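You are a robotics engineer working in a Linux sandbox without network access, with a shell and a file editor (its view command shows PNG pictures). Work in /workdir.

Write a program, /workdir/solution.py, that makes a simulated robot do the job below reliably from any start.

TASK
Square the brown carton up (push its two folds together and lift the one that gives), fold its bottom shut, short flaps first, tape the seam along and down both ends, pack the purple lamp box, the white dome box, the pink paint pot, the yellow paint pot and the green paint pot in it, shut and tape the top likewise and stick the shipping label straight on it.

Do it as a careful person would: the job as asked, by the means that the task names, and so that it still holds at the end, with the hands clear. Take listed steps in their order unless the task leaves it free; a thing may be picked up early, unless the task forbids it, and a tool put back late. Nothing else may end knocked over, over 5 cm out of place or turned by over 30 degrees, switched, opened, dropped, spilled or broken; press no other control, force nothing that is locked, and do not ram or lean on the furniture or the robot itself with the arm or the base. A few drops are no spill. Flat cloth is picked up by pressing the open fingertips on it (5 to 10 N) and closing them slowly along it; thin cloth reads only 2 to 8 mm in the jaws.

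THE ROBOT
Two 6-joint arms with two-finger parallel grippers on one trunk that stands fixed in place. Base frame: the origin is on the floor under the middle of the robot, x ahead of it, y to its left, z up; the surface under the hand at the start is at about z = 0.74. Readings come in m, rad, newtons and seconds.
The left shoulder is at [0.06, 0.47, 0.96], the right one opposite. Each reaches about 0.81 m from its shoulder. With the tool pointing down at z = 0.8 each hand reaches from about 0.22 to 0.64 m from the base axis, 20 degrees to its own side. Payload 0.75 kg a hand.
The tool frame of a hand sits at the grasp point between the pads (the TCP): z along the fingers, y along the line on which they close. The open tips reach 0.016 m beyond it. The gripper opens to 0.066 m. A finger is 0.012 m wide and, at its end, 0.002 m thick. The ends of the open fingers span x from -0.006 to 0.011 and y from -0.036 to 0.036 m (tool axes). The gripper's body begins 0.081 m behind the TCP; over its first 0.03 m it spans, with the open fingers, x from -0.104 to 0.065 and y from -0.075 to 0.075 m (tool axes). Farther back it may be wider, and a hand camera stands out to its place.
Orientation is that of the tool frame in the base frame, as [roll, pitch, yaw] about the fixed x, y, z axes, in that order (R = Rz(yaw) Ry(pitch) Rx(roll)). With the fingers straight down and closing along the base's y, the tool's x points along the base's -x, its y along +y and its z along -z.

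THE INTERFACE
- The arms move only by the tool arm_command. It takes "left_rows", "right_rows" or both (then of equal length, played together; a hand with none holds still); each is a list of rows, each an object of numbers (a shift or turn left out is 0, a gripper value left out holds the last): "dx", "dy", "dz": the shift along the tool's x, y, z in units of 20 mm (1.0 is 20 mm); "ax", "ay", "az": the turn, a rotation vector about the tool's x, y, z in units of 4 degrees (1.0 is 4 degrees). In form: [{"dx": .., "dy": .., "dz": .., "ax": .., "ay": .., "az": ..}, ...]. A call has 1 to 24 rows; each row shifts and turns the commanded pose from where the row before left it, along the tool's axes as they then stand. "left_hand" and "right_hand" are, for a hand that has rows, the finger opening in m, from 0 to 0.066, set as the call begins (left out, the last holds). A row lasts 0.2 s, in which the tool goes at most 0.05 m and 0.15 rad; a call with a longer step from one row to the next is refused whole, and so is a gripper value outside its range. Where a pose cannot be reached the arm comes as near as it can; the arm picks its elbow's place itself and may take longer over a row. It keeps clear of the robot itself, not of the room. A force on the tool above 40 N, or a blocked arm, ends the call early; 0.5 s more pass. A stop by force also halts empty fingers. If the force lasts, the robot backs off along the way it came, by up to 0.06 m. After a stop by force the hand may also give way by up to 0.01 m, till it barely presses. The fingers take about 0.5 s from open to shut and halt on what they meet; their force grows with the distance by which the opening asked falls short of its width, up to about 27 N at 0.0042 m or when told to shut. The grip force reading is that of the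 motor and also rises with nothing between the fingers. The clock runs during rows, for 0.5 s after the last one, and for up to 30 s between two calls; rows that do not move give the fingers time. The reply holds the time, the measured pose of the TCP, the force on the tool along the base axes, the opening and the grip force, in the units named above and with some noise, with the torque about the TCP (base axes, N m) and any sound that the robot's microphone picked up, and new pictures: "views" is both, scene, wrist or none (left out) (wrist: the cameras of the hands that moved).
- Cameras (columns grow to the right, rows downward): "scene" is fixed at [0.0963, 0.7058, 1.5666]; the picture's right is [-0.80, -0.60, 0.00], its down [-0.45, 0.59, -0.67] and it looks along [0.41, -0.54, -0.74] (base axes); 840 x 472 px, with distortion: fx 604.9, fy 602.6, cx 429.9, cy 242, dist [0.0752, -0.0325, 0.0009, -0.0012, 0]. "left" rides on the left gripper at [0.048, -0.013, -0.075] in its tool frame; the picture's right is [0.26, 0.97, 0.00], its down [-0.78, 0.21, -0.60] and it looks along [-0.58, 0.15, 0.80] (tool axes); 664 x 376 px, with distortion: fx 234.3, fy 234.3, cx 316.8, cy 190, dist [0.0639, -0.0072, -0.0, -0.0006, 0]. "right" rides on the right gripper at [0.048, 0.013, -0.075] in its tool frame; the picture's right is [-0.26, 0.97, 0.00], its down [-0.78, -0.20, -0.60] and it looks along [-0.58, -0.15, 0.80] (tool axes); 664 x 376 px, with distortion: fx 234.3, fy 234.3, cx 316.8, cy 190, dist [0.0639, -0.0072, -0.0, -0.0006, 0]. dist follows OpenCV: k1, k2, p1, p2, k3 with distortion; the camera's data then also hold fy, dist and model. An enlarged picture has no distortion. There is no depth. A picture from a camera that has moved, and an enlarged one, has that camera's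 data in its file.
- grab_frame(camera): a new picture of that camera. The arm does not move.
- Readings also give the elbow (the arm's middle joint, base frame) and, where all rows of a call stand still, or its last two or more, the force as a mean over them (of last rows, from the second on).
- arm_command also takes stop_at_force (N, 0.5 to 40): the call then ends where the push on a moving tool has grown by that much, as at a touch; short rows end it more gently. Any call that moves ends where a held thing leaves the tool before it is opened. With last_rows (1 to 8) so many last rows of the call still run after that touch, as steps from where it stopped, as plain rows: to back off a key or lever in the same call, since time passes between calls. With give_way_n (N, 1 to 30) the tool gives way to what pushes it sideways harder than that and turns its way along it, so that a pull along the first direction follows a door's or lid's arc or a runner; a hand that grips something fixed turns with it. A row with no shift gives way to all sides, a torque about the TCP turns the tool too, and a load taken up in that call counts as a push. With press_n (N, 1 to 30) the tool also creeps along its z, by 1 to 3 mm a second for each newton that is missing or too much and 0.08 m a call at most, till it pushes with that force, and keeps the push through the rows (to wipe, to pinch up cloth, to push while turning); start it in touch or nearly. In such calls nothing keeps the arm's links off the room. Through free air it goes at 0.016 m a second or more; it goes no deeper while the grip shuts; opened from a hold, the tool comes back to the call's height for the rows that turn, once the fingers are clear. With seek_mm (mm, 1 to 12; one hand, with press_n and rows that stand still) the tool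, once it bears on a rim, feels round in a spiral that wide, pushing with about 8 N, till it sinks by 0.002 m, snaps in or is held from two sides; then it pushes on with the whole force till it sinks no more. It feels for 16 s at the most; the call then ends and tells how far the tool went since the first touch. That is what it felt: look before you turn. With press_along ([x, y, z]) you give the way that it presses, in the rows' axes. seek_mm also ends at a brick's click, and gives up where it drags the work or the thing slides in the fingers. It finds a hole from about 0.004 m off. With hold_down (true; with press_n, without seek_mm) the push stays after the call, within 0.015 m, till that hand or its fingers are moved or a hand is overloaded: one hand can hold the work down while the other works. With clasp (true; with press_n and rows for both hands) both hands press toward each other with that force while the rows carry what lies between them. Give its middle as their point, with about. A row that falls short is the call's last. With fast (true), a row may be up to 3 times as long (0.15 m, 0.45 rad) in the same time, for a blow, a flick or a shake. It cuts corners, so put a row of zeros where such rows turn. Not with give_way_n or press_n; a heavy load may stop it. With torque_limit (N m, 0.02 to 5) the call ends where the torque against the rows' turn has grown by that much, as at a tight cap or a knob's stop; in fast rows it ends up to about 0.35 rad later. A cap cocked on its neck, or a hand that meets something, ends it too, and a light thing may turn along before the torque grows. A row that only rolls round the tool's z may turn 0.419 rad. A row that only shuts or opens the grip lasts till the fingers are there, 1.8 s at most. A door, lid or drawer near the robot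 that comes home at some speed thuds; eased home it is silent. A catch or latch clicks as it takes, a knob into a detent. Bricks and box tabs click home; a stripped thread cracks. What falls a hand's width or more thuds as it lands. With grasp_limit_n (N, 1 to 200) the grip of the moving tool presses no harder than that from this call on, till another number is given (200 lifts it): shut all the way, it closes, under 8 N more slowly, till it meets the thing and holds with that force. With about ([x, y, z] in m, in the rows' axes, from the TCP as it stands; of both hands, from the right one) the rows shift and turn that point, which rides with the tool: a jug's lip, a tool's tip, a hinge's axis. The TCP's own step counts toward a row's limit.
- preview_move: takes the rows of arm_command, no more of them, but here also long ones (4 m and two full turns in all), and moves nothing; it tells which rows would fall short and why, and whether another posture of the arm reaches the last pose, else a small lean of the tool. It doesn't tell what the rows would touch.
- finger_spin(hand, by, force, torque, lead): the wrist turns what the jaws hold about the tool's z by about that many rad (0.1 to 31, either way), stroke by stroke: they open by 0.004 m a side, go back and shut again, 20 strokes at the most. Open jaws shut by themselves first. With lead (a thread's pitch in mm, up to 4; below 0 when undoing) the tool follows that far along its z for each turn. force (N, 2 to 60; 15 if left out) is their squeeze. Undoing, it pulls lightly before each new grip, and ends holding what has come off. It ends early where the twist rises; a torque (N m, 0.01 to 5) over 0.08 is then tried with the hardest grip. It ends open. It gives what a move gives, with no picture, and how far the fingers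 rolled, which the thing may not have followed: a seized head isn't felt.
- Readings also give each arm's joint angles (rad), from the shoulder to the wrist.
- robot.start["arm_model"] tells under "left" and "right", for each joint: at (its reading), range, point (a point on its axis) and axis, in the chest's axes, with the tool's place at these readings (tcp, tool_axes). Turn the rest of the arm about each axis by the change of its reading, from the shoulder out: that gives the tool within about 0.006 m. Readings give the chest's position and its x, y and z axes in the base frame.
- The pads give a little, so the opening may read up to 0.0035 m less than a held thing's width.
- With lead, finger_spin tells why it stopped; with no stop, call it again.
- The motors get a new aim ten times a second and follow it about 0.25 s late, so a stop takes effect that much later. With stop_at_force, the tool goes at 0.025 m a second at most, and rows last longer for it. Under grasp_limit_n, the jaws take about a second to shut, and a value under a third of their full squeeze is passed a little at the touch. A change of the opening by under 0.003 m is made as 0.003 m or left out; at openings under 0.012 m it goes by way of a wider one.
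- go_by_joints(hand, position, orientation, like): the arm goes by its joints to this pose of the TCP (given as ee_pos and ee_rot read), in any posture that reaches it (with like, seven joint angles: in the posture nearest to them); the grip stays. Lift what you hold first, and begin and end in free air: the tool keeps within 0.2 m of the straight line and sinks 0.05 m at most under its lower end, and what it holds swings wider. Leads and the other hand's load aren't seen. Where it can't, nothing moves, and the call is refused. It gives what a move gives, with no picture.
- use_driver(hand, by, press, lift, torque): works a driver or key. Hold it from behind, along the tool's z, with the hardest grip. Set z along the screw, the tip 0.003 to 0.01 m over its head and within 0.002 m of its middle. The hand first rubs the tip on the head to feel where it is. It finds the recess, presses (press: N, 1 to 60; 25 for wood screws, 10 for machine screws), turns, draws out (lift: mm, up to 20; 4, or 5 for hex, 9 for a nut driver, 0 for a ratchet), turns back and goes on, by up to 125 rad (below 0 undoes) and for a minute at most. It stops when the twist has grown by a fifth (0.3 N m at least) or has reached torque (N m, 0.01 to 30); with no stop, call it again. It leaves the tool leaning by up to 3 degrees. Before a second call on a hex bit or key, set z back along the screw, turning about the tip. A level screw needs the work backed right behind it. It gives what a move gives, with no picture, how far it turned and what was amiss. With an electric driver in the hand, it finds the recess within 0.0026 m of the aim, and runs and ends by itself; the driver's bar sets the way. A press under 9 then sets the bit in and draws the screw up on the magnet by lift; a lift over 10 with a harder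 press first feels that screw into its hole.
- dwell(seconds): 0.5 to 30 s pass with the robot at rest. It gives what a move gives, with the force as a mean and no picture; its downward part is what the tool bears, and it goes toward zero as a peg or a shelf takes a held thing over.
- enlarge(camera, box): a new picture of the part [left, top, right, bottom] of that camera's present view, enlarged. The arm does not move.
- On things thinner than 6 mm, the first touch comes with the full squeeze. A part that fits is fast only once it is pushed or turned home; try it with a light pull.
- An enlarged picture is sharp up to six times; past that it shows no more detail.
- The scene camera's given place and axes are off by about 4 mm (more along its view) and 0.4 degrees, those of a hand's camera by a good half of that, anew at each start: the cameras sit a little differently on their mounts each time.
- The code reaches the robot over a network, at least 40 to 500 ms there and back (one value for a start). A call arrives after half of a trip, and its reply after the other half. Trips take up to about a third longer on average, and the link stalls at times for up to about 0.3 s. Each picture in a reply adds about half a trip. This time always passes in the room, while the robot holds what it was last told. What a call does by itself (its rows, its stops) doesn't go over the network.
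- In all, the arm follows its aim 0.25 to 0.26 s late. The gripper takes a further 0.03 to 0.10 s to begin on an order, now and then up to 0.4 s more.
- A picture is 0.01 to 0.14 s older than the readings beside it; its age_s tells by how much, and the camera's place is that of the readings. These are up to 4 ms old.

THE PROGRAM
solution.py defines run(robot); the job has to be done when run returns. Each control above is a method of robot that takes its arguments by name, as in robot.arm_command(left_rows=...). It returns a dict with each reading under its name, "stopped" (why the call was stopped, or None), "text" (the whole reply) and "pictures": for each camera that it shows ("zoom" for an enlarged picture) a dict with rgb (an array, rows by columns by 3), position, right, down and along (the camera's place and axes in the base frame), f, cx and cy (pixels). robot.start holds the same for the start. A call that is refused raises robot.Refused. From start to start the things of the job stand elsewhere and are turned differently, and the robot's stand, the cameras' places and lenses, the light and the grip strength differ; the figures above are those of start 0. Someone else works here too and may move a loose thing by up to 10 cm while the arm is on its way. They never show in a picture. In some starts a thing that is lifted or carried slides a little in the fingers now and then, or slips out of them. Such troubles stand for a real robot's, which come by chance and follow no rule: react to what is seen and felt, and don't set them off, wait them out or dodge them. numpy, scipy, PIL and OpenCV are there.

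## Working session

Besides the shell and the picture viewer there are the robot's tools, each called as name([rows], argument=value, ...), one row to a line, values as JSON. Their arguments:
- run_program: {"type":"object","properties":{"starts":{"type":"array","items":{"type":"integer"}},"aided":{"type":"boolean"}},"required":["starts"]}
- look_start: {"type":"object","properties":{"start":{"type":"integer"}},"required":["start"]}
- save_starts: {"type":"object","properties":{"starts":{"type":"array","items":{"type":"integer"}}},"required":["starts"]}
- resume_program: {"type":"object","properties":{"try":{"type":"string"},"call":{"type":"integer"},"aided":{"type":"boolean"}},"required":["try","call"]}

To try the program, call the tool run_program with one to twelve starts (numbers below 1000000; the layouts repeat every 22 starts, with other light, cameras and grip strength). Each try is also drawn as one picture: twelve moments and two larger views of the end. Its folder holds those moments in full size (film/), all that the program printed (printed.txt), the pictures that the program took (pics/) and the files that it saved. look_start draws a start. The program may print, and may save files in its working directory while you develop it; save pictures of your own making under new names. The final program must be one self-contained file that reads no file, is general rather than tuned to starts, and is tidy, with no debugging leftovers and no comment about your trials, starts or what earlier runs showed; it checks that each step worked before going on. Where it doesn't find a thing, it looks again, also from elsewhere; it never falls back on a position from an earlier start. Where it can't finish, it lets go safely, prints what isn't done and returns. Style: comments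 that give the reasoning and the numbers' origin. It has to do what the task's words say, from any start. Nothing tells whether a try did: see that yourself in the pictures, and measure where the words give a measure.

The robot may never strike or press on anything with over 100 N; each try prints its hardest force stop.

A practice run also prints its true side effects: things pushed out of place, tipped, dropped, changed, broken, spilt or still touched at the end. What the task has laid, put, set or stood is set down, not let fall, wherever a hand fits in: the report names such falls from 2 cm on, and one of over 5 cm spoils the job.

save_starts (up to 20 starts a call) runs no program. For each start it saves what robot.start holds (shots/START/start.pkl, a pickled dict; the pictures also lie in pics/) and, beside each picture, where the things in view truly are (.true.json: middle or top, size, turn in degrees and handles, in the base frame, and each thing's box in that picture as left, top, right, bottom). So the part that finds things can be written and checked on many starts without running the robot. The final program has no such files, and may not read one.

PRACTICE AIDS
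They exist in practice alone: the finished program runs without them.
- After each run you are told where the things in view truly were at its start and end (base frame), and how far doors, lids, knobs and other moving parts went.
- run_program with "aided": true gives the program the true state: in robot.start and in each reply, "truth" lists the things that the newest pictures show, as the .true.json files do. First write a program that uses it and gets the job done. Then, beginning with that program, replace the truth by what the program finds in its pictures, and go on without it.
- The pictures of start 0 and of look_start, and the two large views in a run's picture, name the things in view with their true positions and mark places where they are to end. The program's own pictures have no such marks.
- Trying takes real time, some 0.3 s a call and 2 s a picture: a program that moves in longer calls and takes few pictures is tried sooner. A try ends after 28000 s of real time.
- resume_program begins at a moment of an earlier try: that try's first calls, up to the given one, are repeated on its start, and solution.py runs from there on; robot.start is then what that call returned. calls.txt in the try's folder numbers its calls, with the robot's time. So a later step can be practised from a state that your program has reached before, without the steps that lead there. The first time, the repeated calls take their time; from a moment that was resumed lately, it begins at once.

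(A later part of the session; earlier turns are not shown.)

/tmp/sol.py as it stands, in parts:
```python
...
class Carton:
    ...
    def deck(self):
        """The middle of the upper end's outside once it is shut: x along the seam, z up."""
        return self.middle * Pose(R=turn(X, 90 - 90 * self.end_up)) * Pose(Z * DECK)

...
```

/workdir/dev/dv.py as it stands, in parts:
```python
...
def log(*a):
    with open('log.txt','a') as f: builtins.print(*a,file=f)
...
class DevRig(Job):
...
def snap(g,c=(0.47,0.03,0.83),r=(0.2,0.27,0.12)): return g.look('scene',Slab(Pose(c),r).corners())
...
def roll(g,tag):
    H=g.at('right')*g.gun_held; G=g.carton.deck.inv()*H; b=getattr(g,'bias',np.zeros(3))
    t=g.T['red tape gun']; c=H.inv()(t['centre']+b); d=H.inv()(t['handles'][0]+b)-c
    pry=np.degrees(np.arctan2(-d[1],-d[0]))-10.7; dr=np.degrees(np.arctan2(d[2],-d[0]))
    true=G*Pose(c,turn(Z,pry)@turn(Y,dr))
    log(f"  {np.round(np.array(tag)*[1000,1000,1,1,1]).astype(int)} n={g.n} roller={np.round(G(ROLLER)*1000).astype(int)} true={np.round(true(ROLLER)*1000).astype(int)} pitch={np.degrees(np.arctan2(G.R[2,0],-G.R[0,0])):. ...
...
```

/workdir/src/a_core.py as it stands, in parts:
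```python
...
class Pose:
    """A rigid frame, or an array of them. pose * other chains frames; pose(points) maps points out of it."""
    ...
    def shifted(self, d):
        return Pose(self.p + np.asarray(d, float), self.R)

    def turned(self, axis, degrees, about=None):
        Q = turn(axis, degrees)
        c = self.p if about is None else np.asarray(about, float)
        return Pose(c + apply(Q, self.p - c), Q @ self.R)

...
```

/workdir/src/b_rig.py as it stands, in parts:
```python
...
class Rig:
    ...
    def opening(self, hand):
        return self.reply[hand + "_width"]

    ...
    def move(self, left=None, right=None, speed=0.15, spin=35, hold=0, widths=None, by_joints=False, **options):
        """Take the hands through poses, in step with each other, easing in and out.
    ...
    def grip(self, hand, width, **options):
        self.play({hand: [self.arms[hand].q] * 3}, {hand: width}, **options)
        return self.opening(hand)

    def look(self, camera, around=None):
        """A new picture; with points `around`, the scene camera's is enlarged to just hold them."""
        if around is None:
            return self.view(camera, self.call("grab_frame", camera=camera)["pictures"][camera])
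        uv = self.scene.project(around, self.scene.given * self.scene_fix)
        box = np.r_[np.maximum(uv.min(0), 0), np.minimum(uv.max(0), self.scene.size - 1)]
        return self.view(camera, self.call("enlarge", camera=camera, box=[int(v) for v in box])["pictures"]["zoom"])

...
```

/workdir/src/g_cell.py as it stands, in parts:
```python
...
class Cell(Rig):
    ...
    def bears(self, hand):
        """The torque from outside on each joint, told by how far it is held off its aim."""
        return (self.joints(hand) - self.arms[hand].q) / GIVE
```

View /workdir/runs/087_start24/pics/261_zoom.png

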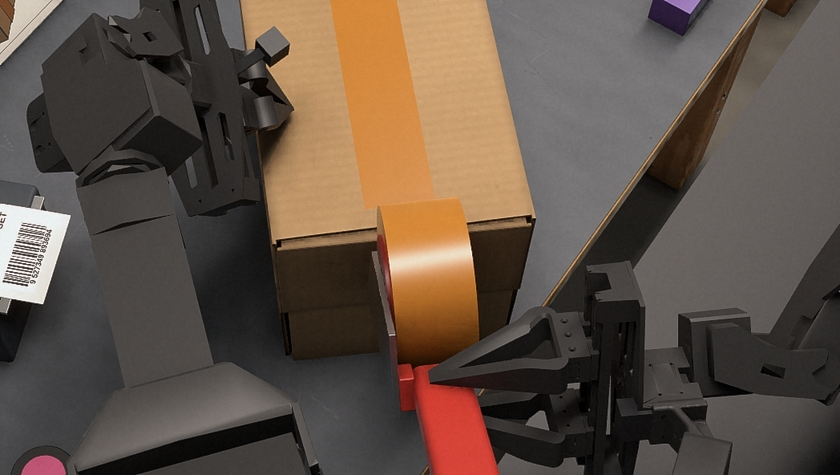

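```bash
cd /workdir && cat src/e_plan.py src/j_turn.py
```

```text
# --------------------------------------------------------------- clearance
# The robot keeps clear of nothing in the room, so every motion is first tried on a model in which
# the arms and the things are sets of boxes.

def block(x, y, z, pose=Pose(), name=""):
    """A box from its ranges, in mm, along the axes of a frame."""
    ranges = np.array([x, y, z]) / 1000
    return Slab(pose * Pose(ranges.mean(1)), (ranges[:, 1] - ranges[:, 0]) / 2, name)


# Measured on pictures of the arms. The links are numbered as links() returns them.
BODY = [(0, block((-35, 35), (-50, 50), (0, 300))), (0, block((-25, 90), (-50, 50), (265, 335))),
        (1, block((-28, 28), (-50, 50), (-30, 60))), (1, block((-22, 22), (-24, 24), (60, 200))),
        (2, block((-30, 30), (-42, 42), (-110, 25))),
        (3, block((-42, 42), (-42, 42), (-232, -145))), (3, block((-38, 27), (-38, 38), (-145, -100))),
        (3, block((-19, 21), (-77, 77), (-105, -72))),           # the fingers' rail
        (3, block((-112, -60), (-27, 27), (-142, -93))), (3, block((-62, -35), (-18, 18), (-150, -110))),
        (3, block((20, 63), (-26, 26), (-95, -68)))]             # the two cameras and their stalk
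# A finger in slices from its tip back: the range along the tool's x, the thickness, the range along z.
FINGER = [((-2, 11), 3, (11, 16)), ((-4, 12), 6, (3, 11)), ((-8, 15), 10, (-7, 3)), ((-12, 18), 14, (-18, -7)),
          ((-16, 21), 19, (-30, -18)), ((-21, 25), 25, (-45, -30)), ((-27, 29), 33, (-72, -45))]
ROOM = [block((190, 1200), (-900, 900), (600, 740), name="table"),
        block((-300, 195), (-700, 700), (600, 832), name="platform")]


class Shape:
    """Boxes through the moments of a motion: centres and axes by moment and box, and half sizes."""

    def __init__(self, p, R, half):
        self.p, self.R, self.half = p, R, half

    @staticmethod
    def of(*moments):
        return Shape(np.array([[s.pose.p for s in slabs] for slabs in moments]),
                     np.array([[s.pose.R for s in slabs] for slabs in moments]),
                     np.array([s.half for s in moments[0]]))

    @staticmethod
    def arm(hand, q, opening, load=(), tips=0):
        """An arm with what it carries, less the first `tips` slices of its fingers."""
        parts = BODY + [(3, slab) for slab in load]
        for x, thick, z in FINGER[tips:]:
            parts += [(3, block(x, sorted((k * opening * 500, k * (opening * 500 + thick))), z)) for k in (-1, 1)]
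        origins, axes = links(hand, np.atleast_2d(q))
        link, local = [i for i, _ in parts], Shape.of([slab for _, slab in parts])
        axes = axes[:, link]
        return Shape(origins[:, link] + (axes @ local.p[0, :, :, None])[..., 0], axes @ local.R, local.half)

    def only(self, boxes):
        return Shape(self.p[:, boxes], self.R[:, boxes], self.half[boxes])

    def during(self, moments):
        return Shape(self.p[moments], self.R[moments], self.half) if len(self.p) > 1 else self

    def gaps(self, other, most=0.05):
        """For each moment the least gap to another shape: below zero where they overlap."""
        count, batch = max(len(self.p), len(other.p)), 1 + 100000 // (len(self.half) * len(other.half))
        if count > batch:             # in batches, to spare memory
            return np.concatenate([self.during(slice(i, i + batch)).gaps(other.during(slice(i, i + batch)), most)
                                   for i in range(0, count, batch)])
        pa, Ra, pb, Rb = (np.broadcast_to(v, (count,) + v.shape[1:]) for v in (self.p, self.R, other.p, other.R))
        # Only pairs whose one box comes near the ball round the other are worked out in full.
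        local = pa[:, None] @ Rb - (pb[:, :, None] @ Rb)
        outside = np.maximum(np.abs(local) - other.half[:, None], 0)
        k, j, i = np.nonzero((outside * outside).sum(-1) < (most + np.linalg.norm(self.half, axis=1)) ** 2)
        a, b = self.half[i], other.half[j]
        M = np.swapaxes(Ra[k, i], 1, 2) @ Rb[k, j]
        t = ((pb[k, j] - pa[k, i])[:, None] @ Ra[k, i])[:, 0]
        A, u, v = np.abs(M), [1, 2, 0], [2, 0, 1]
        # Two boxes are apart by the widest gap along a face's normal or across two edges.
        faces = np.maximum(np.abs(t) - a - (A @ b[..., None])[..., 0],
                           np.abs(t[:, None] @ M)[:, 0] - b - (a[:, None] @ A)[:, 0])
        edges = (np.abs(t[:, v, None] * M[:, u] - t[:, u, None] * M[:, v])
                 - a[:, u, None] * A[:, v] - a[:, v, None] * A[:, u]
                 - b[:, None, u] * A[:, :, v] - b[:, None, v] * A[:, :, u] - 1e-5) / np.sqrt(np.maximum(1 - M * M, 1e-9))
        least = np.full(count, most)
        np.minimum.at(least, k, np.maximum(faces.max(1), edges.max((1, 2))))
        return least


def self_gaps(shape):
    """Gaps between a hand (past its wrist) and its own upper arm."""
    return shape.only(slice(7, None)).gaps(shape.only(slice(0, 3)))


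def between(a, b, step=0.04):
    """Joint angles from a to b, close enough that no part of the arm moves more than about 2 cm."""
    count = int(np.abs((b - a) * [1, 1, 0.8, 0.45, 0.45, 0.3]).max() / step) + 2
    return np.linspace(a, b, count)


def strain(arm, q):
    """A cost for postures near the joints' stops, near full stretch or with the wrist straight."""
    read = q - arm.offset
    room = np.min([(read - JOINT_MIN).min(-1), (JOINT_MAX - read).min(-1),
                   0.5 * (read[..., 2] - 0.25), np.abs(read[..., 4]) + 0.05], axis=0)
    return np.where(room > 0.1, 3 * np.maximum(1 - room / 0.45, 0) ** 2, np.inf)


def crowding(gap, least=0.004, ample=0.022):
    """A cost for coming close to things."""
    return np.where(gap > least, 8 * np.maximum(1 - (gap - least) / (ample - least), 0) ** 2, np.inf)


def all_tracks(arm, poses, cost, price=0.0, near=None):
    """For each run of poses (by candidate and step) its joint track and its cost.

    cost(q, step) prices postures; a run costs its own price and that of its dearest step."""
    q = inverse(arm.hand, poses.p, poses.R)
    count, q = q.shape[1], q.reshape(-1, *q.shape[2:])
    total = strain(arm, q).max(1) + np.resize(price, len(q))
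    total[np.abs(np.diff(q, axis=1)).max((1, 2), initial=0) > 0.9] = np.inf
    if near is not None:
        total += 0.1 * np.nan_to_num(np.linalg.norm(q[:, 0] - near, axis=1))
    crowded = np.zeros(len(q))
    for step in range(q.shape[1]):
        alive = np.nonzero(np.isfinite(total + crowded))[0]
        if len(alive):
            crowded[alive] = np.maximum(crowded[alive], cost(q[alive, step], step))
    # Each run was tried with the wrist bent either way.
    better = np.argmin((total + crowded).reshape(2, count), 0) * count + np.arange(count)
    return q[better], (total + crowded)[better]


def best_track(arm, poses, cost, price=0.0, near=None):
    """The index, joint track and cost of the cheapest of these runs."""
    tracks, costs = all_tracks(arm, poses, cost, price, near)
    best = np.argmin(costs)
    if not np.isfinite(costs[best]):
        raise Trouble(f"the {arm.hand} hand finds no room")
    return best, tracks[best], costs[best]


def best_chain(arm, stages, keep=2500):
    """The cheapest smooth track that takes one of the poses of each stage, and its dearest step.

    A stage is an array of poses, their prices and a function that prices postures."""
    layers = []
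    for poses, price, cost in stages:
        q = inverse(arm.hand, poses.p, poses.R).reshape(-1, 6)
        own = strain(arm, q) + np.resize(price, len(q))
        alive = np.isfinite(own)
        q, own = q[alive], own[alive] + (cost(q[alive]) if alive.any() else 0)
        kept = np.argsort(own)[:min(keep, np.isfinite(own).sum())]
        if len(kept) == 0:
            raise Trouble(f"the {arm.hand} hand finds no room")
        q, own, total, source = q[kept], own[kept], own[kept], None
        if layers:
            leap = cdist(q, layers[-1][0], "sqeuclidean")
            ways = layers[-1][2] + np.where((leap < 0.8) & (np.outer(q[:, 4], layers[-1][0][:, 4]) > 0), 6 * leap, np.inf)
            total, source = own + ways.min(1), ways.argmin(1)
        layers.append((q, own, total, source))
    best, track, dearest = np.argmin(layers[-1][2]), [], 0
    if not np.isfinite(layers[-1][2][best]):
        raise Trouble(f"the {arm.hand} hand finds no smooth way")
    for q, own, _, source in layers[::-1]:
        track.insert(0, q[best])
        dearest, best = max(dearest, own[best]), None if source is None else source[best]
    return np.array(track), dearest


RANDOM = np.random.default_rng(0)


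def route(arm, goal, gaps, plain=True):
    """Joint angles to go by on a clear way to the goal; gaps(q) tells the clearance of postures."""
    start = arm.q
    ends, bends = gaps(np.array([start, goal])), np.sign([arm.bend(start), arm.bend(goal)])

    def completed(stops):
        """Where the wrist has to pass straight, it does so in a leg of its own."""
        way = []
        for a, b in zip([start] + stops, stops + [goal]):
            if arm.bend(a) * arm.bend(b) < 0:
                straight = a + (b - a) * arm.bend(a) / (a[4] - b[4])
                way += [straight + np.eye(6)[4] * 0.25 * np.sign(arm.bend(end)) for end in (a, b)]
            way.append(b)
        return way

    def shortfall(way):
        """How far the way comes within 25 mm of things; near its ends it may be as close as they are."""
        q = np.concatenate([between(a, b) for a, b in zip([start] + way, way)])
        far, clear = [np.abs(q - end).max(1) for end in (start, goal)], gaps(q)
        wanted, least = (np.minimum(most, np.min([gap - 0.002 + slope * d for gap, d in zip(ends, far)], axis=0))
                         for most, slope in ((0.025, 0.06), (0.008, 0.01)))
        return np.max(wanted - clear) + 0.015 * np.any(clear < least - 0.001)

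    def usable(q):
        return arm.slack(q) > 0.1 and (bends * arm.bend(q)).max() > 0.3

    def above(q):
        """No further stop, or one straight above this end of the way."""
        raised = [nearest_posture(arm.hand, forward(arm.hand, q).shifted(Z * up), q) for up in (0.05, 0.1, 0.16)]
        return [[]] + [[up] for up in raised if up is not None and usable(up) and np.abs(up - q).max() < 0.9]

    def detours(spread):
        for shares in [[0.5], [0.15, 0.85]] * 50:
            head, tail = stops[RANDOM.integers(len(stops))]
            a, b = (head or [start])[0], (tail or [goal])[0]
            # Ways round things mostly lead over them, with the upper arm leaning back.
            shift = (RANDOM.normal(size=6) * [0.6, 0.5, 0.6, 0.8, 0.8, 0.5] - [0, 0.5, 0.3, 0, 0, 0]) * spread
            vias = [a + (b - a) * t + shift + RANDOM.normal(size=6) * 0.25 * spread for t in shares]
            if all(map(usable, vias)) and gaps(np.array(vias)).min() > 0.03:
                yield head + vias + tail

    best, stops = (np.inf, None), [(head, tail) for head in above(start) for tail in above(goal)]
    for spread in (0, 0.1, 0.25, 0.4, 0.6, 0.8, 1.0, 0.5, 0.7)[not plain:]:
        if best[0] <= 0 or (best[0] < 0.008 and spread > 0.5):
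            break
        ways = map(completed, detours(spread) if spread else [head + tail for head, tail in stops])
        for way in sorted(ways, key=lambda way: np.linalg.norm(np.diff([start] + way, axis=0), axis=1).sum())[:25]:
            best = min(best, (shortfall(way), way), key=lambda tried: tried[0])
            if best[0] <= 0:
                break
    if best[0] > 0.015:
        raise Trouble(f"no clear way was found for the {arm.hand} arm")
    log("route", round(best[0], 3), len(best[1])) if best[0] > 0.004 else None
    return best[1]


# ------------------------------------------------------- turning the carton

class Turning(Squaring):

    def station(self, end):
        """The carton as it stands to be worked on, that end up: slantwise, which keeps both wrists off their stops."""
        y, yaw = (-0.03, 132) if end < 0 else (0.0, 140)
        return upright_carton(max(0.39, self.edge + 0.1), y, np.radians(yaw), end)

    def press_on(self, hand, face, places, opening, force, clear_of, height, carton, loose=False):
        """Press a hand on the best of these places of a level face; if open, it straddles the face's x axis."""
        arm = self.arms[hand]
        lean, roll = grid(np.arange(-50, 51, 10), [0, 180])
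        R = face.R @ (turn(Y, lean) @ DOWN @ turn(Z, roll) if opening else leanings(40, 10, 30))
        place, which = grid(np.arange(len(places)), np.arange(len(R)))
        poses = touching(face(np.array(places)[place]), -Z, R[which], opening)
        to_carton = self.gaps(hand, carton.slabs(), opening, tips=3)
        to_rest = self.gaps(hand, self.obstacles(hand, ["carton"], other_arm=False) + clear_of, opening)
        i, (above, on), cost = best_track(arm, stack([poses.shifted(Z * height), poses]),
                                          lambda q, k: crowding(to_rest(q)) + crowding(to_carton(q), 0, 0.004),
                                          4 * (1 + poses.R[:, 2, 2]) + 0.2 * place)
        log("hold", cost, places[place[i]], face.R.T @ poses.R[i][:, 2], on)
        self.go(hand, above, opening)
        if loose:
            self.confirm_carton()
        self.move(**{hand: forward(hand, on)}, speed=0.05)
        self.move(**{hand: arm.pressing(on, -Z * force)}, speed=0.03, hold=1)
        self.carton = carton
        log("pressed", hand, np.round((self.at(hand).p - forward(hand, on).p) * 1000, 1))
        if abs(self.at(hand).p[2] - forward(hand, on).p[2]) > 0.015:
            raise Trouble(f"the {hand} hand did not come to rest on the carton")

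    def hold_down(self, hand, places, opening, force, clear_of, height, loose=True):
        """Hold the upper flaps shut."""
        shut = self.carton.folded({(wall, self.carton.end_up): 90 for wall in WALLS})
        self.press_on(hand, self.carton.deck, places, opening, force, clear_of, height, shut, loose)

    def let_go(self, hand):
        """Lift a hand straight off what it presses on."""
        self.move(**{hand: self.at(hand).shifted(Z * 0.03)}, speed=0.05)

    @staticmethod
    def turning_way(carton, goal, haste, count=13):
        """Poses of the carton's middle as it is turned over its long axis and swung to the goal."""
        a, b = carton.middle, goal.middle
        swing = np.degrees(np.arctan2(np.cross(a.R[:, 0], b.R[:, 0])[2], a.R[:, 0] @ b.R[:, 0]))
        pitch = np.degrees(rotvec(a.R.T @ turn(Z, -swing) @ b.R)[0])
        corners = a.inv()(np.concatenate([slab.corners() for slab in carton.slabs()]))
        # An open tube shears shut if its long axis dips by a few degrees; the other way it stays square.
        raised = 0 if carton.shut else 8
        way = []
        for t in np.linspace(0, 1, count):
            R = turn(Z, swing * t ** haste) @ a.R @ turn(X, pitch * t)
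            R = turn(np.cross(R[:, 0], Z), raised * np.sin(np.pi * t)) @ R
            p = a.p + (b.p - a.p) * t
            way.append(Pose((p[0], p[1], TABLE + 0.02 - (corners @ R[2]).min()), R))
        return [a] + way + [b]

    def plan_turn(self, hand, carton, flap, grips, ready, price, goal, opening, pushed=()):
        """The cost and a hand's track, by the best of these grips on a flap, to turn the carton to the goal."""
        held, off = (carton.middle.inv() * carton.flap(*flap)[0] * poses for poses in (grips, ready))
        room = self.obstacles(hand, ["carton"], other_arm=False)
        on_way = self.gaps(hand, room, opening)
        before, after = (self.gaps(hand, room + [s for s in c.slabs() if s.name not in (flap, *pushed)], opening)
                         for c in (carton, goal))
        found = [(np.inf, None)]
        for haste in (1, 0.5, 2):
            way = self.turning_way(carton, goal, haste)
            sweep = Shape.of(*[placed(pose * carton.middle.inv(), carton.slabs()) for pose in way])
            gap = sweep.gaps(Shape.of(room[1:])).min()
            steps = [carton.middle * off] + [pose * held for pose in way] + [goal.middle * off]
            gaps = [before] * 2 + [on_way] * (len(steps) - 4) + [after] * 2
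            try:
                i, track, cost = best_track(self.arms[hand], stack(steps), lambda q, k: crowding(gaps[k](q)), price + crowding(gap))
                found.append((cost, track))
                log("  turn", hand, flap, round(cost, 2), haste, grips[i].p, grips[i].R[:, 2])
            except Trouble:
                pass
        return min(found, key=lambda f: f[0])

    def pinches(self, hand):
        """The 4 mm board reads about 2.4 mm in the jaws."""
        if not 0.001 < self.opening(hand) < 0.012:
            raise Trouble(f"the {hand} hand has no hold of the flap")

    def turn_carton(self, hand, track, goal):
        """Carry the pinched carton along a track and set it down."""
        arm, poses = self.arms[hand], [forward(hand, q) for q in track]
        self.note("pinched")
        self.pinches(hand)
        arm.weight = (1.5, poses[1].inv()(self.carton.middle.p))
        self.move(**{hand: poses[2:-2]}, speed=0.1, spin=25)
        self.note("turned")
        log("pinch", self.opening(hand))
        arm.weight = (0.0, TIP)
        self.pinches(hand)
        self.move(**{hand: poses[-2].shifted(-0.001 * Z)}, speed=0.04)
        self.note("down")
        self.carton = goal

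    def plan_stand(self, carton, end):
        """The best way to pinch the lying carton's upper flap and stand it at the station, that end up."""
        wall, goal = max(LONG_WALLS, key=lambda name: carton.wall(name)[0].p[2]), self.station(end)
        along, slant, roll = grid([-0.03, -0.015, 0, 0.015, 0.03], np.arange(-60, 61, 10), [0, 180])
        grips = tip_at(np.outer(along, X) + Z * (FLAP - 0.028), turn(Y, slant) @ DOWN @ turn(Z, roll))
        price = 20 * np.abs(along) + (slant / 60) ** 2
        return min([(*self.plan_turn(hand, carton, (wall, end), grips, grips.shifted(Z * 0.05), price, goal, 0.04), hand, goal) for hand in HANDS],
                   key=lambda f: f[0])

    def stand_up(self, end):
        if self.carton.stands and self.carton.end_up == end:
            return
        if self.carton.opened < 85 and not self.carton.shut:
            self.square()
        cost, track, hand, goal = self.plan_stand(self.carton, end)
        log("stand", hand, cost)
        if track is None:
            raise Trouble("there is no room to stand the carton up")
        self.go(hand, track[0], 0.04)
        self.confirm_carton()
        self.move(**{hand: forward(hand, track[1])}, speed=0.08)
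        self.grip(hand, 0.0)
        self.turn_carton(hand, track, goal)
        self.grip(hand, 0.04)
        self.move(**{hand: forward(hand, track[-1])}, speed=0.1)

    def plan_lay(self):
        """The best way to pinch a long flap of the upturned carton by its side edge and lay the carton on its side."""
        carton, found = self.carton, []
        depth, radius, slant, roll = grid([0.018, 0.024], [0.04, 0.048, 0.056], np.arange(15, 36, 4), [0, 180])
        for hand in HANDS:
            beside = max(SHORT_WALLS, key=lambda name: -SENSE[hand] * carton.wall(name)[0].p[1])
            for wall in LONG_WALLS:
                flap, half = carton.folded({(wall, 1): 0}).flap(wall, 1)
                side = np.sign(flap.inv()(carton.wall(beside)[0].p)[0])
                grips = tip_at(np.c_[side * (half - depth), 0 * depth, radius], turn(Y, -side * (90 - slant)) @ turn(Z, roll))
                lying = axes_zy(flap.R[:, 1] * [-1, -1, 0], -Z) @ flap.R.T @ carton.pose.R
                for x, swing in zip(*grid(carton.middle.p[0] + vec(0.03, 0.08), [-40, -20, 0, 20, 40])):
                    middle = Pose((x, -0.01, TABLE + WIDE / 2 + BOARD), turn(Z, swing) @ lying)
                    goal = Carton(middle * carton.middle.inv() * carton.pose, carton.opened, carton.flaps)
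                    cost, track = self.plan_turn(hand, carton, (wall, 1), grips, grips * Pose(-Z * 0.048),
                                                 3 - 40 * depth - 30 * radius, goal, 0.026, [(beside, 1)])
                    if track is not None:
                        found.append((cost + self.plan_stand(goal, 1)[0], track, hand, goal))
                        log("lay", hand, wall, x, swing, round(cost, 2), round(found[-1][0], 2))
        if not found:
            raise Trouble("there is no room to lay the carton down")
        return min(found, key=lambda f: f[0])

    def lay_down(self):
        if not self.carton.stands:
            return
        cost, track, hand, goal = self.plan_lay()
        log("lay down", hand, cost)
        other = OTHER[hand]
        self.go(hand, track[0], 0.026)
        self.hold_down(other, [(x, 0, 0) for x in (0, -0.03, 0.03)], 0.0, 20, self.sweep(hand, track[:2], 0.026), 0.04)
        self.move(**{hand: forward(hand, track[1])}, speed=0.04)
        self.note("in")
        self.grip(hand, 0.0)
        self.let_go(other)
        self.park(other)
        self.turn_carton(hand, track, goal)
        # The short flap wedges the inner finger, which would drag the carton along as it draws out.
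        wall = max((goal.wall(name)[0] for name in LONG_WALLS), key=lambda frame: frame.p[2])
        face = wall * Pose(-Y * BOARD / 2, turn(X, 90))
        self.press_on(other, face, [(x, 0, 0) for x in (0, -0.04, 0.04)], 0.0, 12, self.sweep(hand, track[-2:], 0.026), 0.04, goal)
        self.grip(hand, 0.012)
        self.move(**{hand: forward(hand, track[-1])}, speed=0.06)
        self.let_go(other)
```

```bash
cd /workdir && cat src/k_flaps.py src/p_job.py src/m_label.py src/h_carry.py; cat dev/t_gun3.py
```

```text
# ---------------------------------------------------------------- the flaps

class Folding(Turning):

    def flap_track(self, hand, wall, opposite, angles, radius):
        """Joint angles with which the shut fingers push a flap through these angles."""
        end, sense, stages = self.carton.end_up, np.sign(angles[-1] - angles[0]), []
        inward = self.carton.wall(wall)[0].R[:, 1]
        other_half = Slab(Pose(self.carton.deck.p + inward * 0.2 + Z * 0.1, axes_zy(Z, inward)), (0.15, 0.2, 0.25))
        room, to_other = self.obstacles(hand, ["carton"], other_arm=False), self.gaps(hand, [other_half], 0)
        entry = [(angles[0], 0.03, 0.015)] if sense > 0 else [(angles[0], 0.018, 0.05), (angles[0], 0.018, 0)]
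        for angle, off, up in entry + [(angle, 0, 0) for angle in angles]:
            carton = self.carton.folded({(wall, end): angle, (opposite, end): angle})
            frame, _ = carton.flap(wall, end)
            # Where the tips cannot get at the flap's face, the fingers' flank may push its edge.
            flank = angle < -10 if sense > 0 else angle > -40
            push, R = sense * frame.R[:, 1], carton.deck.R @ leanings()
            R = R[R[..., 2] @ push > (-0.3 if flank else 0.35)]
            own = [slab for slab in carton.slabs() if slab.name in ((wall, end), (wall, 0))]
            to_own = self.gaps(hand, own, 0, tips=2)
            to_rest = self.gaps(hand, room + [slab for slab in carton.slabs() if slab.name not in ((wall, end), (wall, 0))], 0)
            least = (0.004 if up else -0.002) if off else -0.016 if flank else -0.0025
            stages.append((touching(frame((0, -sense * (BOARD / 2 + off), radius + up)), push, R), 0.5 * (1 - R[..., 2] @ push),
                           lambda q, a=to_own, b=to_rest, least=least:
                           crowding(a(q), least, max(least, -0.003) + 0.006) / 4 + crowding(b(q), 0.003)
                           + crowding(to_other(q), 0.008, 0.016)))
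        track, cost = best_chain(self.arms[hand], stages)
        log("flap", hand, wall, round(cost, 2), [np.round(self.carton.deck.R.T @ forward(hand, q).R[:, 2], 1).tolist() for q in track])
        return track

    def push_flaps(self, walls, angles, radius, rest, force):
        """Fold two facing flaps together, so that their pushes cancel, and let their creases set."""
        end, sense = self.carton.end_up, np.sign(angles[-1] - angles[0])
        walls = dict(zip(HANDS, sorted(walls, key=lambda name: -self.carton.wall(name)[0].p[1])))
        tracks = {hand: self.flap_track(hand, walls[hand], walls[OTHER[hand]], angles, radius) for hand in HANDS}
        for hand in HANDS:
            self.go(hand, tracks[hand][0], 0.0)
        self.confirm_carton()
        poses = {hand: [forward(hand, q) for q in track] for hand, track in tracks.items()}
        self.move(poses["left"][1:], poses["right"][1:], speed=0.06, spin=25)
        # The creases hold the soft arms back, so these lean on harder till the tips are there.
        pushes = {hand: sense * self.carton.folded({(wall, end): angles[-1]}).flap(wall, end)[0].R[:, 1] for hand, wall in walls.items()}
        forces = dict.fromkeys(HANDS, 0.0)
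        for _ in range(4):
            lags = {hand: (poses[hand][-1](TIP) - self.at(hand)(TIP)) @ pushes[hand] for hand in HANDS}
            log("lags", np.round([lag * 1000 for lag in lags.values()], 1), np.round(list(forces.values()), 1))
            if max(lags.values()) < 0.002 or max(forces.values()) >= force:
                break
            forces = {hand: np.clip(forces[hand] + lags[hand] * 600, 0, force) for hand in HANDS}
            self.move(*(self.arms[hand].pressing(tracks[hand][-1], forces[hand] * pushes[hand]) for hand in HANDS), speed=0.03, hold=1)
        self.note("pushed")
        self.call("dwell", seconds=15)
        # The hands go back the same way until the flaps have left them, and then up.
        back = [i - len(angles) for i, angle in enumerate(angles) if sense * (angle - rest) > -30][::-1][1:]
        self.move(*([poses[hand][i] for i in back] + [poses[hand][back[-1]].shifted(Z * 0.04)] for hand in HANDS), speed=0.06, spin=25)
        self.carton = self.carton.folded({(wall, end): rest for wall in walls.values()})
        if max(lags.values()) > 0.015:
            raise Trouble("a flap does not give")

    def long_flaps(self):
        return [self.carton.flaps[wall, self.carton.end_up] for wall in LONG_WALLS]

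    def splay(self):
        """Bend the long flaps outward, since a hand does not fit between them."""
        if max(self.long_flaps()) > -30:
            self.push_flaps(LONG_WALLS, (0, -20, -40, -60, -78), 0.062, -44, 0)

    def fold_short_flaps(self):
        self.push_flaps(SHORT_WALLS, (-5, 20, 45, 70, 90, 110, 125, 140, 150), 0.05, 90, 14)

    def fold_long_flaps(self):
        splayed = min(self.long_flaps())
        self.push_flaps(LONG_WALLS, (*np.arange(splayed - 5, -14, 15), -5, 20, 45, 70, 97), 0.06, 53, 0)


# ------------------------------------------------------------------ the job

TRIES = 5


class Job(Labelling):

    def withdraw(self):
        """Let go of everything safely and bring the hands clear."""
        for hand in HANDS:
            arm = self.arms[hand]
            if arm.carried and not self.has(hand, arm.carried):
                # It has slipped out, and is to be looked for below the hand.
                self.fallen.add(arm.carried)
                self.things[arm.carried] = self.taken[0].shifted((arm.aim.p - forward(hand, self.taken[2]).p) * [1, 1, 0])
                arm.unload()
            if np.abs(arm.q - self.rests[hand]).max() > 0.2 and not arm.carried:
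                arm.unload()
                self.grip(hand, min(self.opening(hand) + 0.012, OPEN))
                self.back_off(hand)
        for hand in HANDS:
            if self.arms[hand].carried:
                self.back_off(hand)
                self.park(OTHER[hand])
                if self.arms[hand].carried == "gun":
                    self.put_gun_back()
                else:
                    self.set_down(hand, *self.taken)

    def back_off(self, hand):
        """Draw a hand back along its fingers or upward, whichever has more room."""
        arm, here = self.arms[hand], self.at(hand)
        outward = np.array([unit(Z * up - here.R[:, 2] * (1 - up)) for up in ((1,) if arm.carried else (0, 0.3, 0.6, 1))])
        gaps = self.gaps(hand, self.obstacles(hand), self.opening(hand))
        try:
            track = best_track(arm, stack([here.shifted(outward * way) for way in (0.02, 0.06)]),
                               lambda q, k: 4 - 100 * gaps(q), near=50 * arm.q)[1]
            self.move(**{hand: forward(hand, track[-1])}, speed=0.06)
        except Trouble:
            pass

    def attempt(self, step, *arguments):
        """Do a step from a fresh look at the table; if it goes wrong, let go and begin it again."""
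        for tries_left in range(TRIES)[::-1]:
            try:
                self.look_round()
                self.save(f"{step.__name__}{''.join(map(str, arguments))}_{self.carton.end_up * self.carton.stands}_{TRIES - 1 - tries_left}")
                if step != self.square:
                    self.clear(WORK_SPACE)
                return step(*arguments)
            except Trouble as trouble:
                print(f"Trouble: {trouble}.")
                self.trouble(trouble)
                self.withdraw()
                if not tries_left:
                    raise

    def steps(self):
        """What is to be done, in order: its words, its method and that method's arguments."""
        def shutting(end):
            return [(f"fold the short {end} flaps", self.fold_short_flaps), (f"fold the long {end} flaps", self.fold_long_flaps),
                    (f"tape the {end}", self.tape)]
        return [("square the carton", self.square), ("stand it bottom up", self.stand_up, -1), *shutting("bottom"),
                ("lay it on its side", self.lay_down), ("stand it upright", self.stand_up, 1), ("spread its long flaps", self.splay),
                *[(f"pack the {name} {'box' if name in ('lamp', 'dome') else 'pot'}", self.pack, name) for name in ITEMS],
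                *shutting("top"), ("stick the label on", self.label)]


def run(robot):
    job = Job(robot)
    steps = job.steps()
    try:
        job.survey()
        while steps:
            job.attempt(*steps[0][1:])
            steps.pop(0)
        print("The carton is packed, taped and labelled.")
    except Trouble as trouble:
        print(f"Stopped, as {trouble}. Not done: {', '.join(step[0] for step in steps)}.")
        for hand in HANDS:
            with suppress(Trouble):
                job.park(hand)


# ---------------------------------------------------------------- the label

class Labelling(Taping):

    def plan_label(self):
        """The left hand's grip on the label's free end, and its tracks to take the label and to lay it."""
        label, deck, found = self.things["label"], self.carton.deck, []
        on_feeder = self.gaps("left", self.obstacles("left", ["label"], other_arm=False), 0.03, tips=2)
        on_carton = self.gaps("left", self.obstacles("left", ["label"], other_arm=False), 0.002, tips=3)
        for tilt, skew, roll in zip(*grid([25, 32, 40], [-30, -15, 0, 15, 30], [0, 180])):
            R = turn(Z, skew) @ turn(X, -tilt) @ axes_zy(Y, Z) @ turn(Z, roll)
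            grip = tip_at(vec(0, -0.057 + 0.017, 0), R)
            take = (label * grip)[None]
            x, y = grid([0.0, 0.02], [-0.043, 0.043])
            lay = deck * Pose(np.c_[x, y, 0 * x + 0.009], turn(Z, 90)) * grip
            try:
                _, pick, one = best_track(self.left, stack([take.shifted(-0.04 * label.R[:, 1]), take, take.shifted(Z * 0.06)]),
                                          lambda q, k: crowding(on_feeder(q), 0.001, 0.01))
                i, put, two = best_track(self.left, stack([lay.shifted(Z * 0.1), lay]), lambda q, k: crowding(on_carton(q), 0.0, 0.004),
                                         50 * x, near=pick[0])
                found.append((one + two + (skew / 20) ** 2 + (tilt - 25) / 10, grip, pick, put, lay[i]))
                log("  label", tilt, skew, roll, round(one, 2), round(two, 2), x[i], y[i])
            except Trouble:
                pass
        if not found:
            raise Trouble("the label cannot be reached")
        return min(found, key=lambda f: f[0])[1:]

    def label(self):
        if "label" not in self.things:
            self.things["label"] = self.search("label", self.things["feeder"])
        grip, pick, put, lay = self.plan_label()
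        deck, goal = self.carton.deck, lay * grip.inv()
        self.go("left", pick[0], 0.03)
        shift = self.see_thing("label", "left")
        ready, take = (shift * forward("left", q) for q in pick[:2])
        for pose in (ready, take):
            self.move(left=pose, speed=0.05)
            self.settle("left")
        self.grip("left", 0.0)
        self.held("left", "label", "gripped")
        inward = self.things.pop("label").R[:, 1]
        self.move(left=take.shifted(0.02 * Z - 0.01 * inward), speed=0.03)
        self.move(left=take.shifted(0.09 * Z - 0.03 * inward), speed=0.05)
        self.held("left", "label", "lifted")
        self.left.load = [block((-38, 38), (-40, 57), (-60, 0), grip.inv())]
        self.go("left", put[0])
        self.left.load = []
        self.held("left", "label", "over")
        # The label is too thin to be felt, but it can be seen to have left its feeder.
        feeder = self.things["feeder"]
        seen = find_thing("label", [self.look("scene", Slab(feeder, (0.08, 0.09, 0.02)).corners())], feeder)
        if seen and seen.gap(feeder)[0] < 0.03:
            self.things["label"] = seen
            raise Trouble("the label is still on its feeder")
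        self.save("over")
        # It hangs down by about 45 degrees: its far end touches first, and the rest is swung down about that end.
        arc = [lay.shifted(deck.R @ vec(0.097 * (np.cos(a) - 1), 0, 0.097 * np.sin(a) - 0.009 * a)) for a in np.radians([55, 46, 35, 25, 15, 7, 0])]
        self.move(left=arc[0], speed=0.06)
        self.settle("left")
        self.move(left=arc[1:], speed=0.04)
        self.held("left", "label", "laid")
        x, y, _ = deck.inv()(goal.p)
        self.press_on("right", deck, [(x - 0.035, y, 0)], 0.0, 8, self.sweep("left", self.left.q, 0.02), 0.03, self.carton)
        self.grip("left", 0.012)
        self.move(left=lay.shifted(deck.R @ vec(0.04, 0, 0.004)), speed=0.03)
        self.move(left=lay.shifted(deck.R @ vec(0.06, 0, 0.055)), speed=0.06)
        self.park("left")
        for along in (0, 0.038):
            self.let_go("right")
            self.press_on("right", deck, [(x + along, y, 0)], 0.0, 8, [], 0.025, self.carton)
        self.let_go("right")
        self.park("right")
        self.held("left", "label", "stuck")
        expected = deck * Pose((x, y, 0.001), turn(Z, 90))
        seen = find_thing("label", [self.look("scene", Slab(deck, (0.14, 0.11, 0.01)).corners())], expected)
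        log("label", seen and (np.round(deck.inv()(seen.p) * 1000), seen.gap(expected)))
        if not seen or seen.gap(expected)[0] > 0.04:
            raise Trouble("the label is not on the carton")
        self.packed["label"] = deck.inv() * seen
        if seen.gap(expected)[1] > 5:
            print(f"Not done well: the label is {seen.gap(expected)[1]:.0f} degrees askew.")


# ------------------------------------------------------- moving the goods

WORK_SPACE = [block((200, 640), (-220, 250), (740, 800))]
# For each of the goods its place on the carton's floor and where it comes down (mm, along and across
# the seam), and its turns. The short flaps swing in to 54 mm from the middle while they are creased.
SLOTS = {"lamp": ((-31, -30), (-27, -20), (90,)), "dome": ((25, -57), (30, -47), (0,)), "pink": ((21, -6), (28, 6), (0,)),
         "yellow": ((28, 42), (30, 53), (0,)), "green": ((-24, 58), (-29, 54), (0,))}
WIDTHS = {"gun": 0.023, **{name: SIZES[name][1] / 1000 for name in ITEMS}}
GRIP_DEPTH = 0.013                # the fingertips go this far below a thing's top; higher up the fingers are thick


class Carrying(Cell):

    def plan_carry(self, name, goals, price, aside, leans):
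        """The best hand, opening and grip to move a thing to one of these poses, and the tracks at both ends."""
        width, height = np.array(SIZES[name][1:]) / 1000
        spins = Pose(R=turn(Z, np.arange(0, 360, SYMMETRY[name])))
        which, spin = grid(np.arange(len(goals.p)), np.arange(len(spins.p)))
        picks, places, found = self.things[name] * spins, goals[which] * spins[spin], []
        for hand in HANDS:
            arm, others = self.arms[hand], self.obstacles(hand, [name], other_arm=False)
            fingers, body = (self.gaps(hand, others, width + 0.006, tips=tips) for tips in (0, len(FINGER)))
            for lean, play in zip(*grid(leans, [0.02, 0.01])):
                grip, opening = tip_at(Z * (height / 2 - GRIP_DEPTH), turn(Y, lean) @ DOWN), min(width + play, OPEN)
                take, put, empty = picks * grip, places * grip, self.gaps(hand, others, opening, tips=1)
                try:
                    _, pick, one = best_track(arm, stack([take.shifted(Z * 0.06), take]), lambda q, k: crowding(empty(q), 0.001, 0.012))
                    _, place, two = best_track(arm, stack([put.shifted(aside + Z * up) for up in (self.headroom(), 0.04, 0)] + [put]),
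                                               lambda q, k: crowding(fingers(q), -0.005, 0.004) / 3 + crowding(body(q), 0.002, 0.016),
                                               np.resize(price, len(goals.p))[which], near=pick[1])
                    found.append((one + two + (lean / 30) ** 2 - 200 * play, hand, opening, grip, pick, place))
                    log("  carry", name, hand, lean, round(one, 2), round(two, 2))
                except Trouble:
                    pass
        if not found:
            raise Trouble(f"neither hand can move the {name}")
        return min(found, key=lambda f: f[0])[1:]

    def headroom(self):
        return 0.14 if self.carton.stands else 0.06

    def has(self, hand, name):
        """Whether the jaws stand at this thing's width. The pads give by up to 3.5 mm."""
        return -0.006 < self.opening(hand) - WIDTHS[name] < 0.004

    def holds(self, hand, name):
        if not self.has(hand, name):
            raise Trouble(f"the {name} is not in the {hand} hand as it should be")

    def pick_up(self, hand, name, opening, grip, track):
        arm = self.arms[hand]
        self.go(hand, track[0], opening)
        take = self.see_thing(name, hand) * forward(hand, track[1])
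        self.move(**{hand: take}, speed=0.08)
        self.settle(hand)
        self.grip(hand, 0.0)
        self.held(hand, name, "gripped")
        self.holds(hand, name)
        self.see_thing(name, hand, in_jaws=True)
        self.taken = self.things.pop(name), arm.solve(take.shifted(Z * 0.06)), arm.q
        arm.carried, arm.load, arm.weight = name, placed(grip.inv(), PARTS[name]), (0.6, TIP)
        self.move(**{hand: take.shifted(Z * 0.06)}, speed=0.1)
        self.held(hand, name, "lifted")
        self.holds(hand, name)

    def set_down(self, hand, place, above, on, aside=np.zeros(3)):
        """Bring what the hand carries to its place; it comes down `aside` of that, and slides into it."""
        arm, goal = self.arms[hand], forward(hand, on)
        name = arm.carried
        self.go(hand, above)
        self.held(hand, name, "over")
        self.holds(hand, name)
        self.move(**{hand: goal.shifted(aside + Z * 0.045)}, speed=0.1)
        self.settle(hand)
        self.move(**{hand: [goal.shifted(aside + Z * 0.007), goal.shifted(Z * 0.004), goal]}, speed=0.04)
        self.held(hand, name, "placed")
        self.holds(hand, name)
        self.things[name] = place
        arm.unload()
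        self.grip(hand, WIDTHS[name] + 0.007)
        self.move(**{hand: [goal.shifted(Z * 0.05), forward(hand, above)]}, speed=0.1)

    def carry(self, name, goals, price=0.0, aside=np.zeros(3), leans=range(-40, 41, 10)):
        """Move a thing to the best of these poses. Tells which hand did it."""
        hand, opening, grip, pick, place = self.plan_carry(name, goals, price, aside, leans)
        self.park(OTHER[hand])
        self.pick_up(hand, name, opening, grip, pick)
        self.set_down(hand, forward(hand, place[-1]) * grip.inv(), place[0], place[-1], aside)
        return hand

    def clear(self, space):
        """Set aside those of the goods that stand in this space."""
        space = Shape.of([slab for slab in space if slab.corners()[:, 2].min() < TABLE + 0.06])

        def room(name, poses, others):
            parts = Shape.of(PARTS[name])
            return Shape(poses[:, None](parts.p), poses.R[:, None] @ parts.R, parts.half).gaps(others, 0.06)
        for name in sorted(set(ITEMS) - set(self.packed), key=lambda name: -abs(self.things[name].p[1])):
            here = self.things[name]
            if room(name, here[None], space)[0] > 0.012:
                continue
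            x, y, yaw = grid(np.arange(self.edge + 0.03, 0.62, 0.015), np.arange(0.2, 0.56, 0.015) * np.sign(here.p[1]),
                             np.arange(0, SYMMETRY[name], 30))
            spots = Pose(np.c_[x, y, 0 * x + here.p[2]], turn(Z, yaw))
            half = np.abs(spots.R[:, 0]) @ SIZES[name] / 2000
            price = (crowding(room(name, spots, space), 0.015, 0.03) + 4 * np.linalg.norm(spots.p - here.p, axis=1)
                     + crowding(room(name, spots, Shape.of(self.obstacles("left", (name, "carton"), other_arm=False)[1:])), 0.015, 0.055) / 3
                     + np.where(x - half > self.edge, 0, np.inf))
            best = np.argsort(price)[:6]
            log("clear", name, here.p, spots.p[best[0]], price[best[0]])
            self.carry(name, spots[best], price[best], leans=(-20, 0, 20))

    def pack(self, name):
        (x, y), way_down, yaws = SLOTS[name]
        deck, yaws = self.carton.deck, np.array(yaws)
        goals = deck * Pose((x / 1000, y / 1000, 2 * BOARD - 2 * DECK + SIZES[name][2] / 2000), turn(Z, yaws))
        hand = self.carry(name, goals, ((yaws - yaws.mean()) / 10) ** 2, deck.R @ vec(*np.subtract(way_down, (x, y)), 0) / 1000)
        seen = find_thing(name, [self.look(hand)], self.things[name])
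        self.saw_thing(name, seen)
        self.packed[name] = deck.inv() * (seen or self.things[name])
        del self.things[name]
from sim import *
g=Sim(2); arm=g.right
def tq(q,held): return gravity_torque('right',q)[1]+force_torque('right',q,-Z*4.3,held((0.015,-0.003,-0.002)))[1]
for q in ([1.59,0.89,0.84,1.57,-0.98,-2.66],[1.52,0.99,0.89,1.59,-1.,-2.46],[1.55,0.99,0.63,1.68,-1.05,-2.69]): print('blocked at',tq(np.array(q),GUN_GRIP.inv()))
middle=(-0.03,0.012,-90,0,0)
stops=[START,(-0.136,-0.007,-157,0,0),(-0.124,0.02,-130,0,0),(-0.105,0.012,-105,0,0),middle,(0.03,0.012,-78,0,0),(0.11,0.012,-60,0,0),(0.13,0.005,-45,0,0),(0.144,-0.01,-27,0,0),(0.136,-0.044,-27,0,0),(0.15,-0.044,-50,0,0),(0.175,-0.035,-50,0,0)]
for end,x,y,yaw in [(-1,.39,-.03,132),(-1,.43,-.03,132),(-1,.39,-.06,132),(1,.39,0,140),(1,.43,0,140),(1,.39,-.03,132),(1,.39,-.03,140),(1,.43,-.03,140)]:
    g.carton=upright_carton(x,y,np.radians(yaw),end)
    for px,lean in ((-29.5,-8),(-33,0),(-35,8),(-38,16)):
        grip=tip_at(vec(px,-17,-7)/1000,turn(Y,lean)@DOWN@turn(Z,180)); g.gun_held=grip.inv()
        try:
            q=min(postures('right',g.gun_on_deck(np.array(START[0]),*START[1:3])*grip),key=lambda q:abs(q[3]))
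            T=g.gun_track(stops,q)[0]
        except Trouble as e: print(end,x,y,yaw,lean,e); continue
        gap=g.gaps('right',ROOM,0.022,placed(g.gun_held,GUN))(T)
        t=[tq(q,g.gun_held) for q in T]
        print(end,x,y,yaw,'lean',lean,'tq %.2f %.2f'%(t[0],max(t[20:],key=abs)),'q3min %.2f bend %.2f step %.2f'%(T[:,2].min(),np.abs(T[:,4]).min(),np.abs(np.diff(T,axis=0)).max()),'q4',np.round([T[:,3].min(),T[:,3].max()],2),'q6',np.round([T[:,5].min(),T[:,5].max()],2),'gap %.3f'%gap.min())
```

```bash
cd /workdir && cat > solution.py <<'F'
import sys; sys.path.insert(0,'/workdir/dev')
from dv import *
from scipy.optimize import brentq
def pry(w,w0): return 0 if w<=w0 else np.degrees(brentq(lambda a: w0/np.cos(a)+0.0115*np.tan(a)-w,0,1.3))
@guarded
def run(robot):
    g=DevRig(robot,'/workdir/runs/087_start24/c207.pkl'); g.halt=True
    g.grip('right',0.012); log('regrip',g.opening('right'),g.reply['right_finger_force'])
    g.grip('right',0.0); log('regrip',g.opening('right'),g.reply['right_finger_force'])
    g.grip('right',0.0,grasp_limit_n=200); log('regrip',g.opening('right'),g.reply['right_finger_force'])
    w0=g.opening('right'); h0=g.gun_held
    def step(x,z,p,f):
        g.look('right')
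        g.roll([(x,z,p,-f,0)]); a=pry(g.opening('right'),w0); g.gun_held=h0*Pose().turned(Z,-a,GUN_PINCH)
        log('   pry',round(a,1),np.round((g.carton.deck.inv()*g.at('right')*g.gun_held)(ROLLER)*1000),np.round(g.bears('right'),2))
    for k in range(6): step(0.140,-0.012,-27,5)
    for z in (-0.024,-0.036,-0.048): step(0.140,z,-27,5)
    for p in (36,44,52): step(0.140,-0.048,-p,3)
    g.roll([(0.18,-0.03,-50,0,0)])
    g.move(right=g.right.aim.shifted(Z*0.1),speed=0.08)
    snap(g,(0.3,0.05,0.9),(0.1,0.1,0.08))
F
```

```text
(no output)
```

resume_program(try="087_start24", call=207, aided=true)

```text
start 24: the program ran to its end; ended at 573 s after 30 calls; force stops 0; side effects: parcel back bottom is still touched; parcel gun is still touched; picture: runs/088_start24/film.png
truly, at the start (base frame, m): brown carton middle [0.37, 0.013, 0.742], turned -81.0 degrees; purple lamp box middle [0.306, -0.344, 0.756], turned -106.0 degrees; brown carton inside top [0.325, 0.006, 0.828], turned -81.0 degrees; white dome box middle [0.304, -0.583, 0.76], turned -85.0 degrees; pink paint pot middle [0.445, 0.306, 0.76], turned 92.0 degrees; yellow paint pot middle [0.284, 0.485, 0.76], turned -89.0 degrees; green paint pot middle [0.377, 0.206, 0.76], turned -167.0 degrees; shipping label middle [0.587, 0.2, 0.815], turned -65.0 degrees; brown carton back bottom flap middle [0.304, -0.17, 0.752], turned to 0.0 degrees (shut 90.0, open 0.0); brown carton back wall middle [0.397, -0.155, 0.752], turned to 178.0 degrees (shut 90.0, open 0.0); brown carton left top flap middle [0.453, 0.062, 0.749], turned to 0.0 degrees (shut 90.0, open 0.0); brown carton front bottom flap middle [0.277, -0.002, 0.742], turned to 0.0 degrees (shut 90.0, open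 0.0); brown carton left wall middle [0.364, 0.048, 0.749], turned to 2.0 degrees (shut 90.0, open 0.0); brown carton left bottom flap middle [0.275, 0.033, 0.749], turned to 0.0 degrees (shut 90.0, open 0.0); label feeder middle [0.61, 0.211, 0.777], turned -65.0 degrees; brown carton back top flap middle [0.489, -0.139, 0.752], turned to 0.0 degrees (shut 90.0, open 0.0)
truly, at the end (base frame, m): brown carton middle [0.324, -0.087, 0.876], turned -46.0 degrees; purple lamp box middle [0.286, -0.382, 0.756], turned -90.0 degrees; brown carton inside top [0.386, -0.027, 0.921], turned -46.0 degrees; white dome box middle [0.304, -0.583, 0.76], turned -85.0 degrees; pink paint pot middle [0.445, 0.306, 0.76], turned 92.0 degrees; yellow paint pot middle [0.284, 0.485, 0.76], turned -89.0 degrees; green paint pot middle [0.315, 0.346, 0.76], turned -157.0 degrees; shipping label middle [0.587, 0.2, 0.815], turned -65.0 degrees; brown carton back bottom flap middle [0.421, 0.0, 0.927], turned to 90.4 degrees (shut 90.0, open 0.0); brown carton back wall middle [0.452, 0.03, 0.876], turned to 91.7 degrees (shut 90.0, open 0.0); red tape gun middle [0.233, 0.133, 1.135], turned -49.0 degrees; brown carton left bottom flap middle [0.332, 0.028, 0.921], turned to 93.4 degrees (shut 90.0, open 0.0); brown carton front bottom flap middle [0.355, -0.057, 0.927], turned to 90.2 degrees (shut 90.0, open 0.0); brown carton right bottom flap middle [0.443, -0.084, 0.921], turned to 92.9 degrees (shut 90.0, open 0.0); brown carton left wall middle [0.303, 0.059, 0.876], turned to 88.3 degrees (shut 90.0, open 0.0); brown carton back top flap middle [0.451, 0.03, 0.783], turned to 0.7 degrees (shut 90.0, open 0.0)
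truly, parts that move: brown carton back bottom flap turns from 90 (shut) to 0 (open) degrees: 0 at the start, 0 to 90.4 on the way, 90.4 at the end; brown carton back wall turns from 90 (shut) to 0 (open) degrees: 178 at the start, 91.7 to 178 on the way, 91.7 at the end; brown carton left top flap turns from 90 (shut) to 0 (open) degrees: 0 at the start, 0 to 0 on the way, 0 at the end; brown carton front bottom flap turns from 90 (shut) to 0 (open) degrees: 0 at the start, 0 to 90.4 on the way, 90.2 at the end; brown carton left wall turns from 90 (shut) to 0 (open) degrees: 2 at the start, 2 to 88.3 on the way, 88.3 at the end; brown carton left bottom flap turns from 90 (shut) to 0 (open) degrees: 0 at the start, 0 to 93.5 on the way, 93.4 at the end; brown carton back top flap turns from 90 (shut) to 0 (open) degrees: 0 at the start, 0 to 1 on the way, 0.7 at the end; brown carton right bottom flap turns from 90 (shut) to 0 (open) degrees: 92.9 at the start, 92.9 to 92.9 on the way, 92.9 at the end
```

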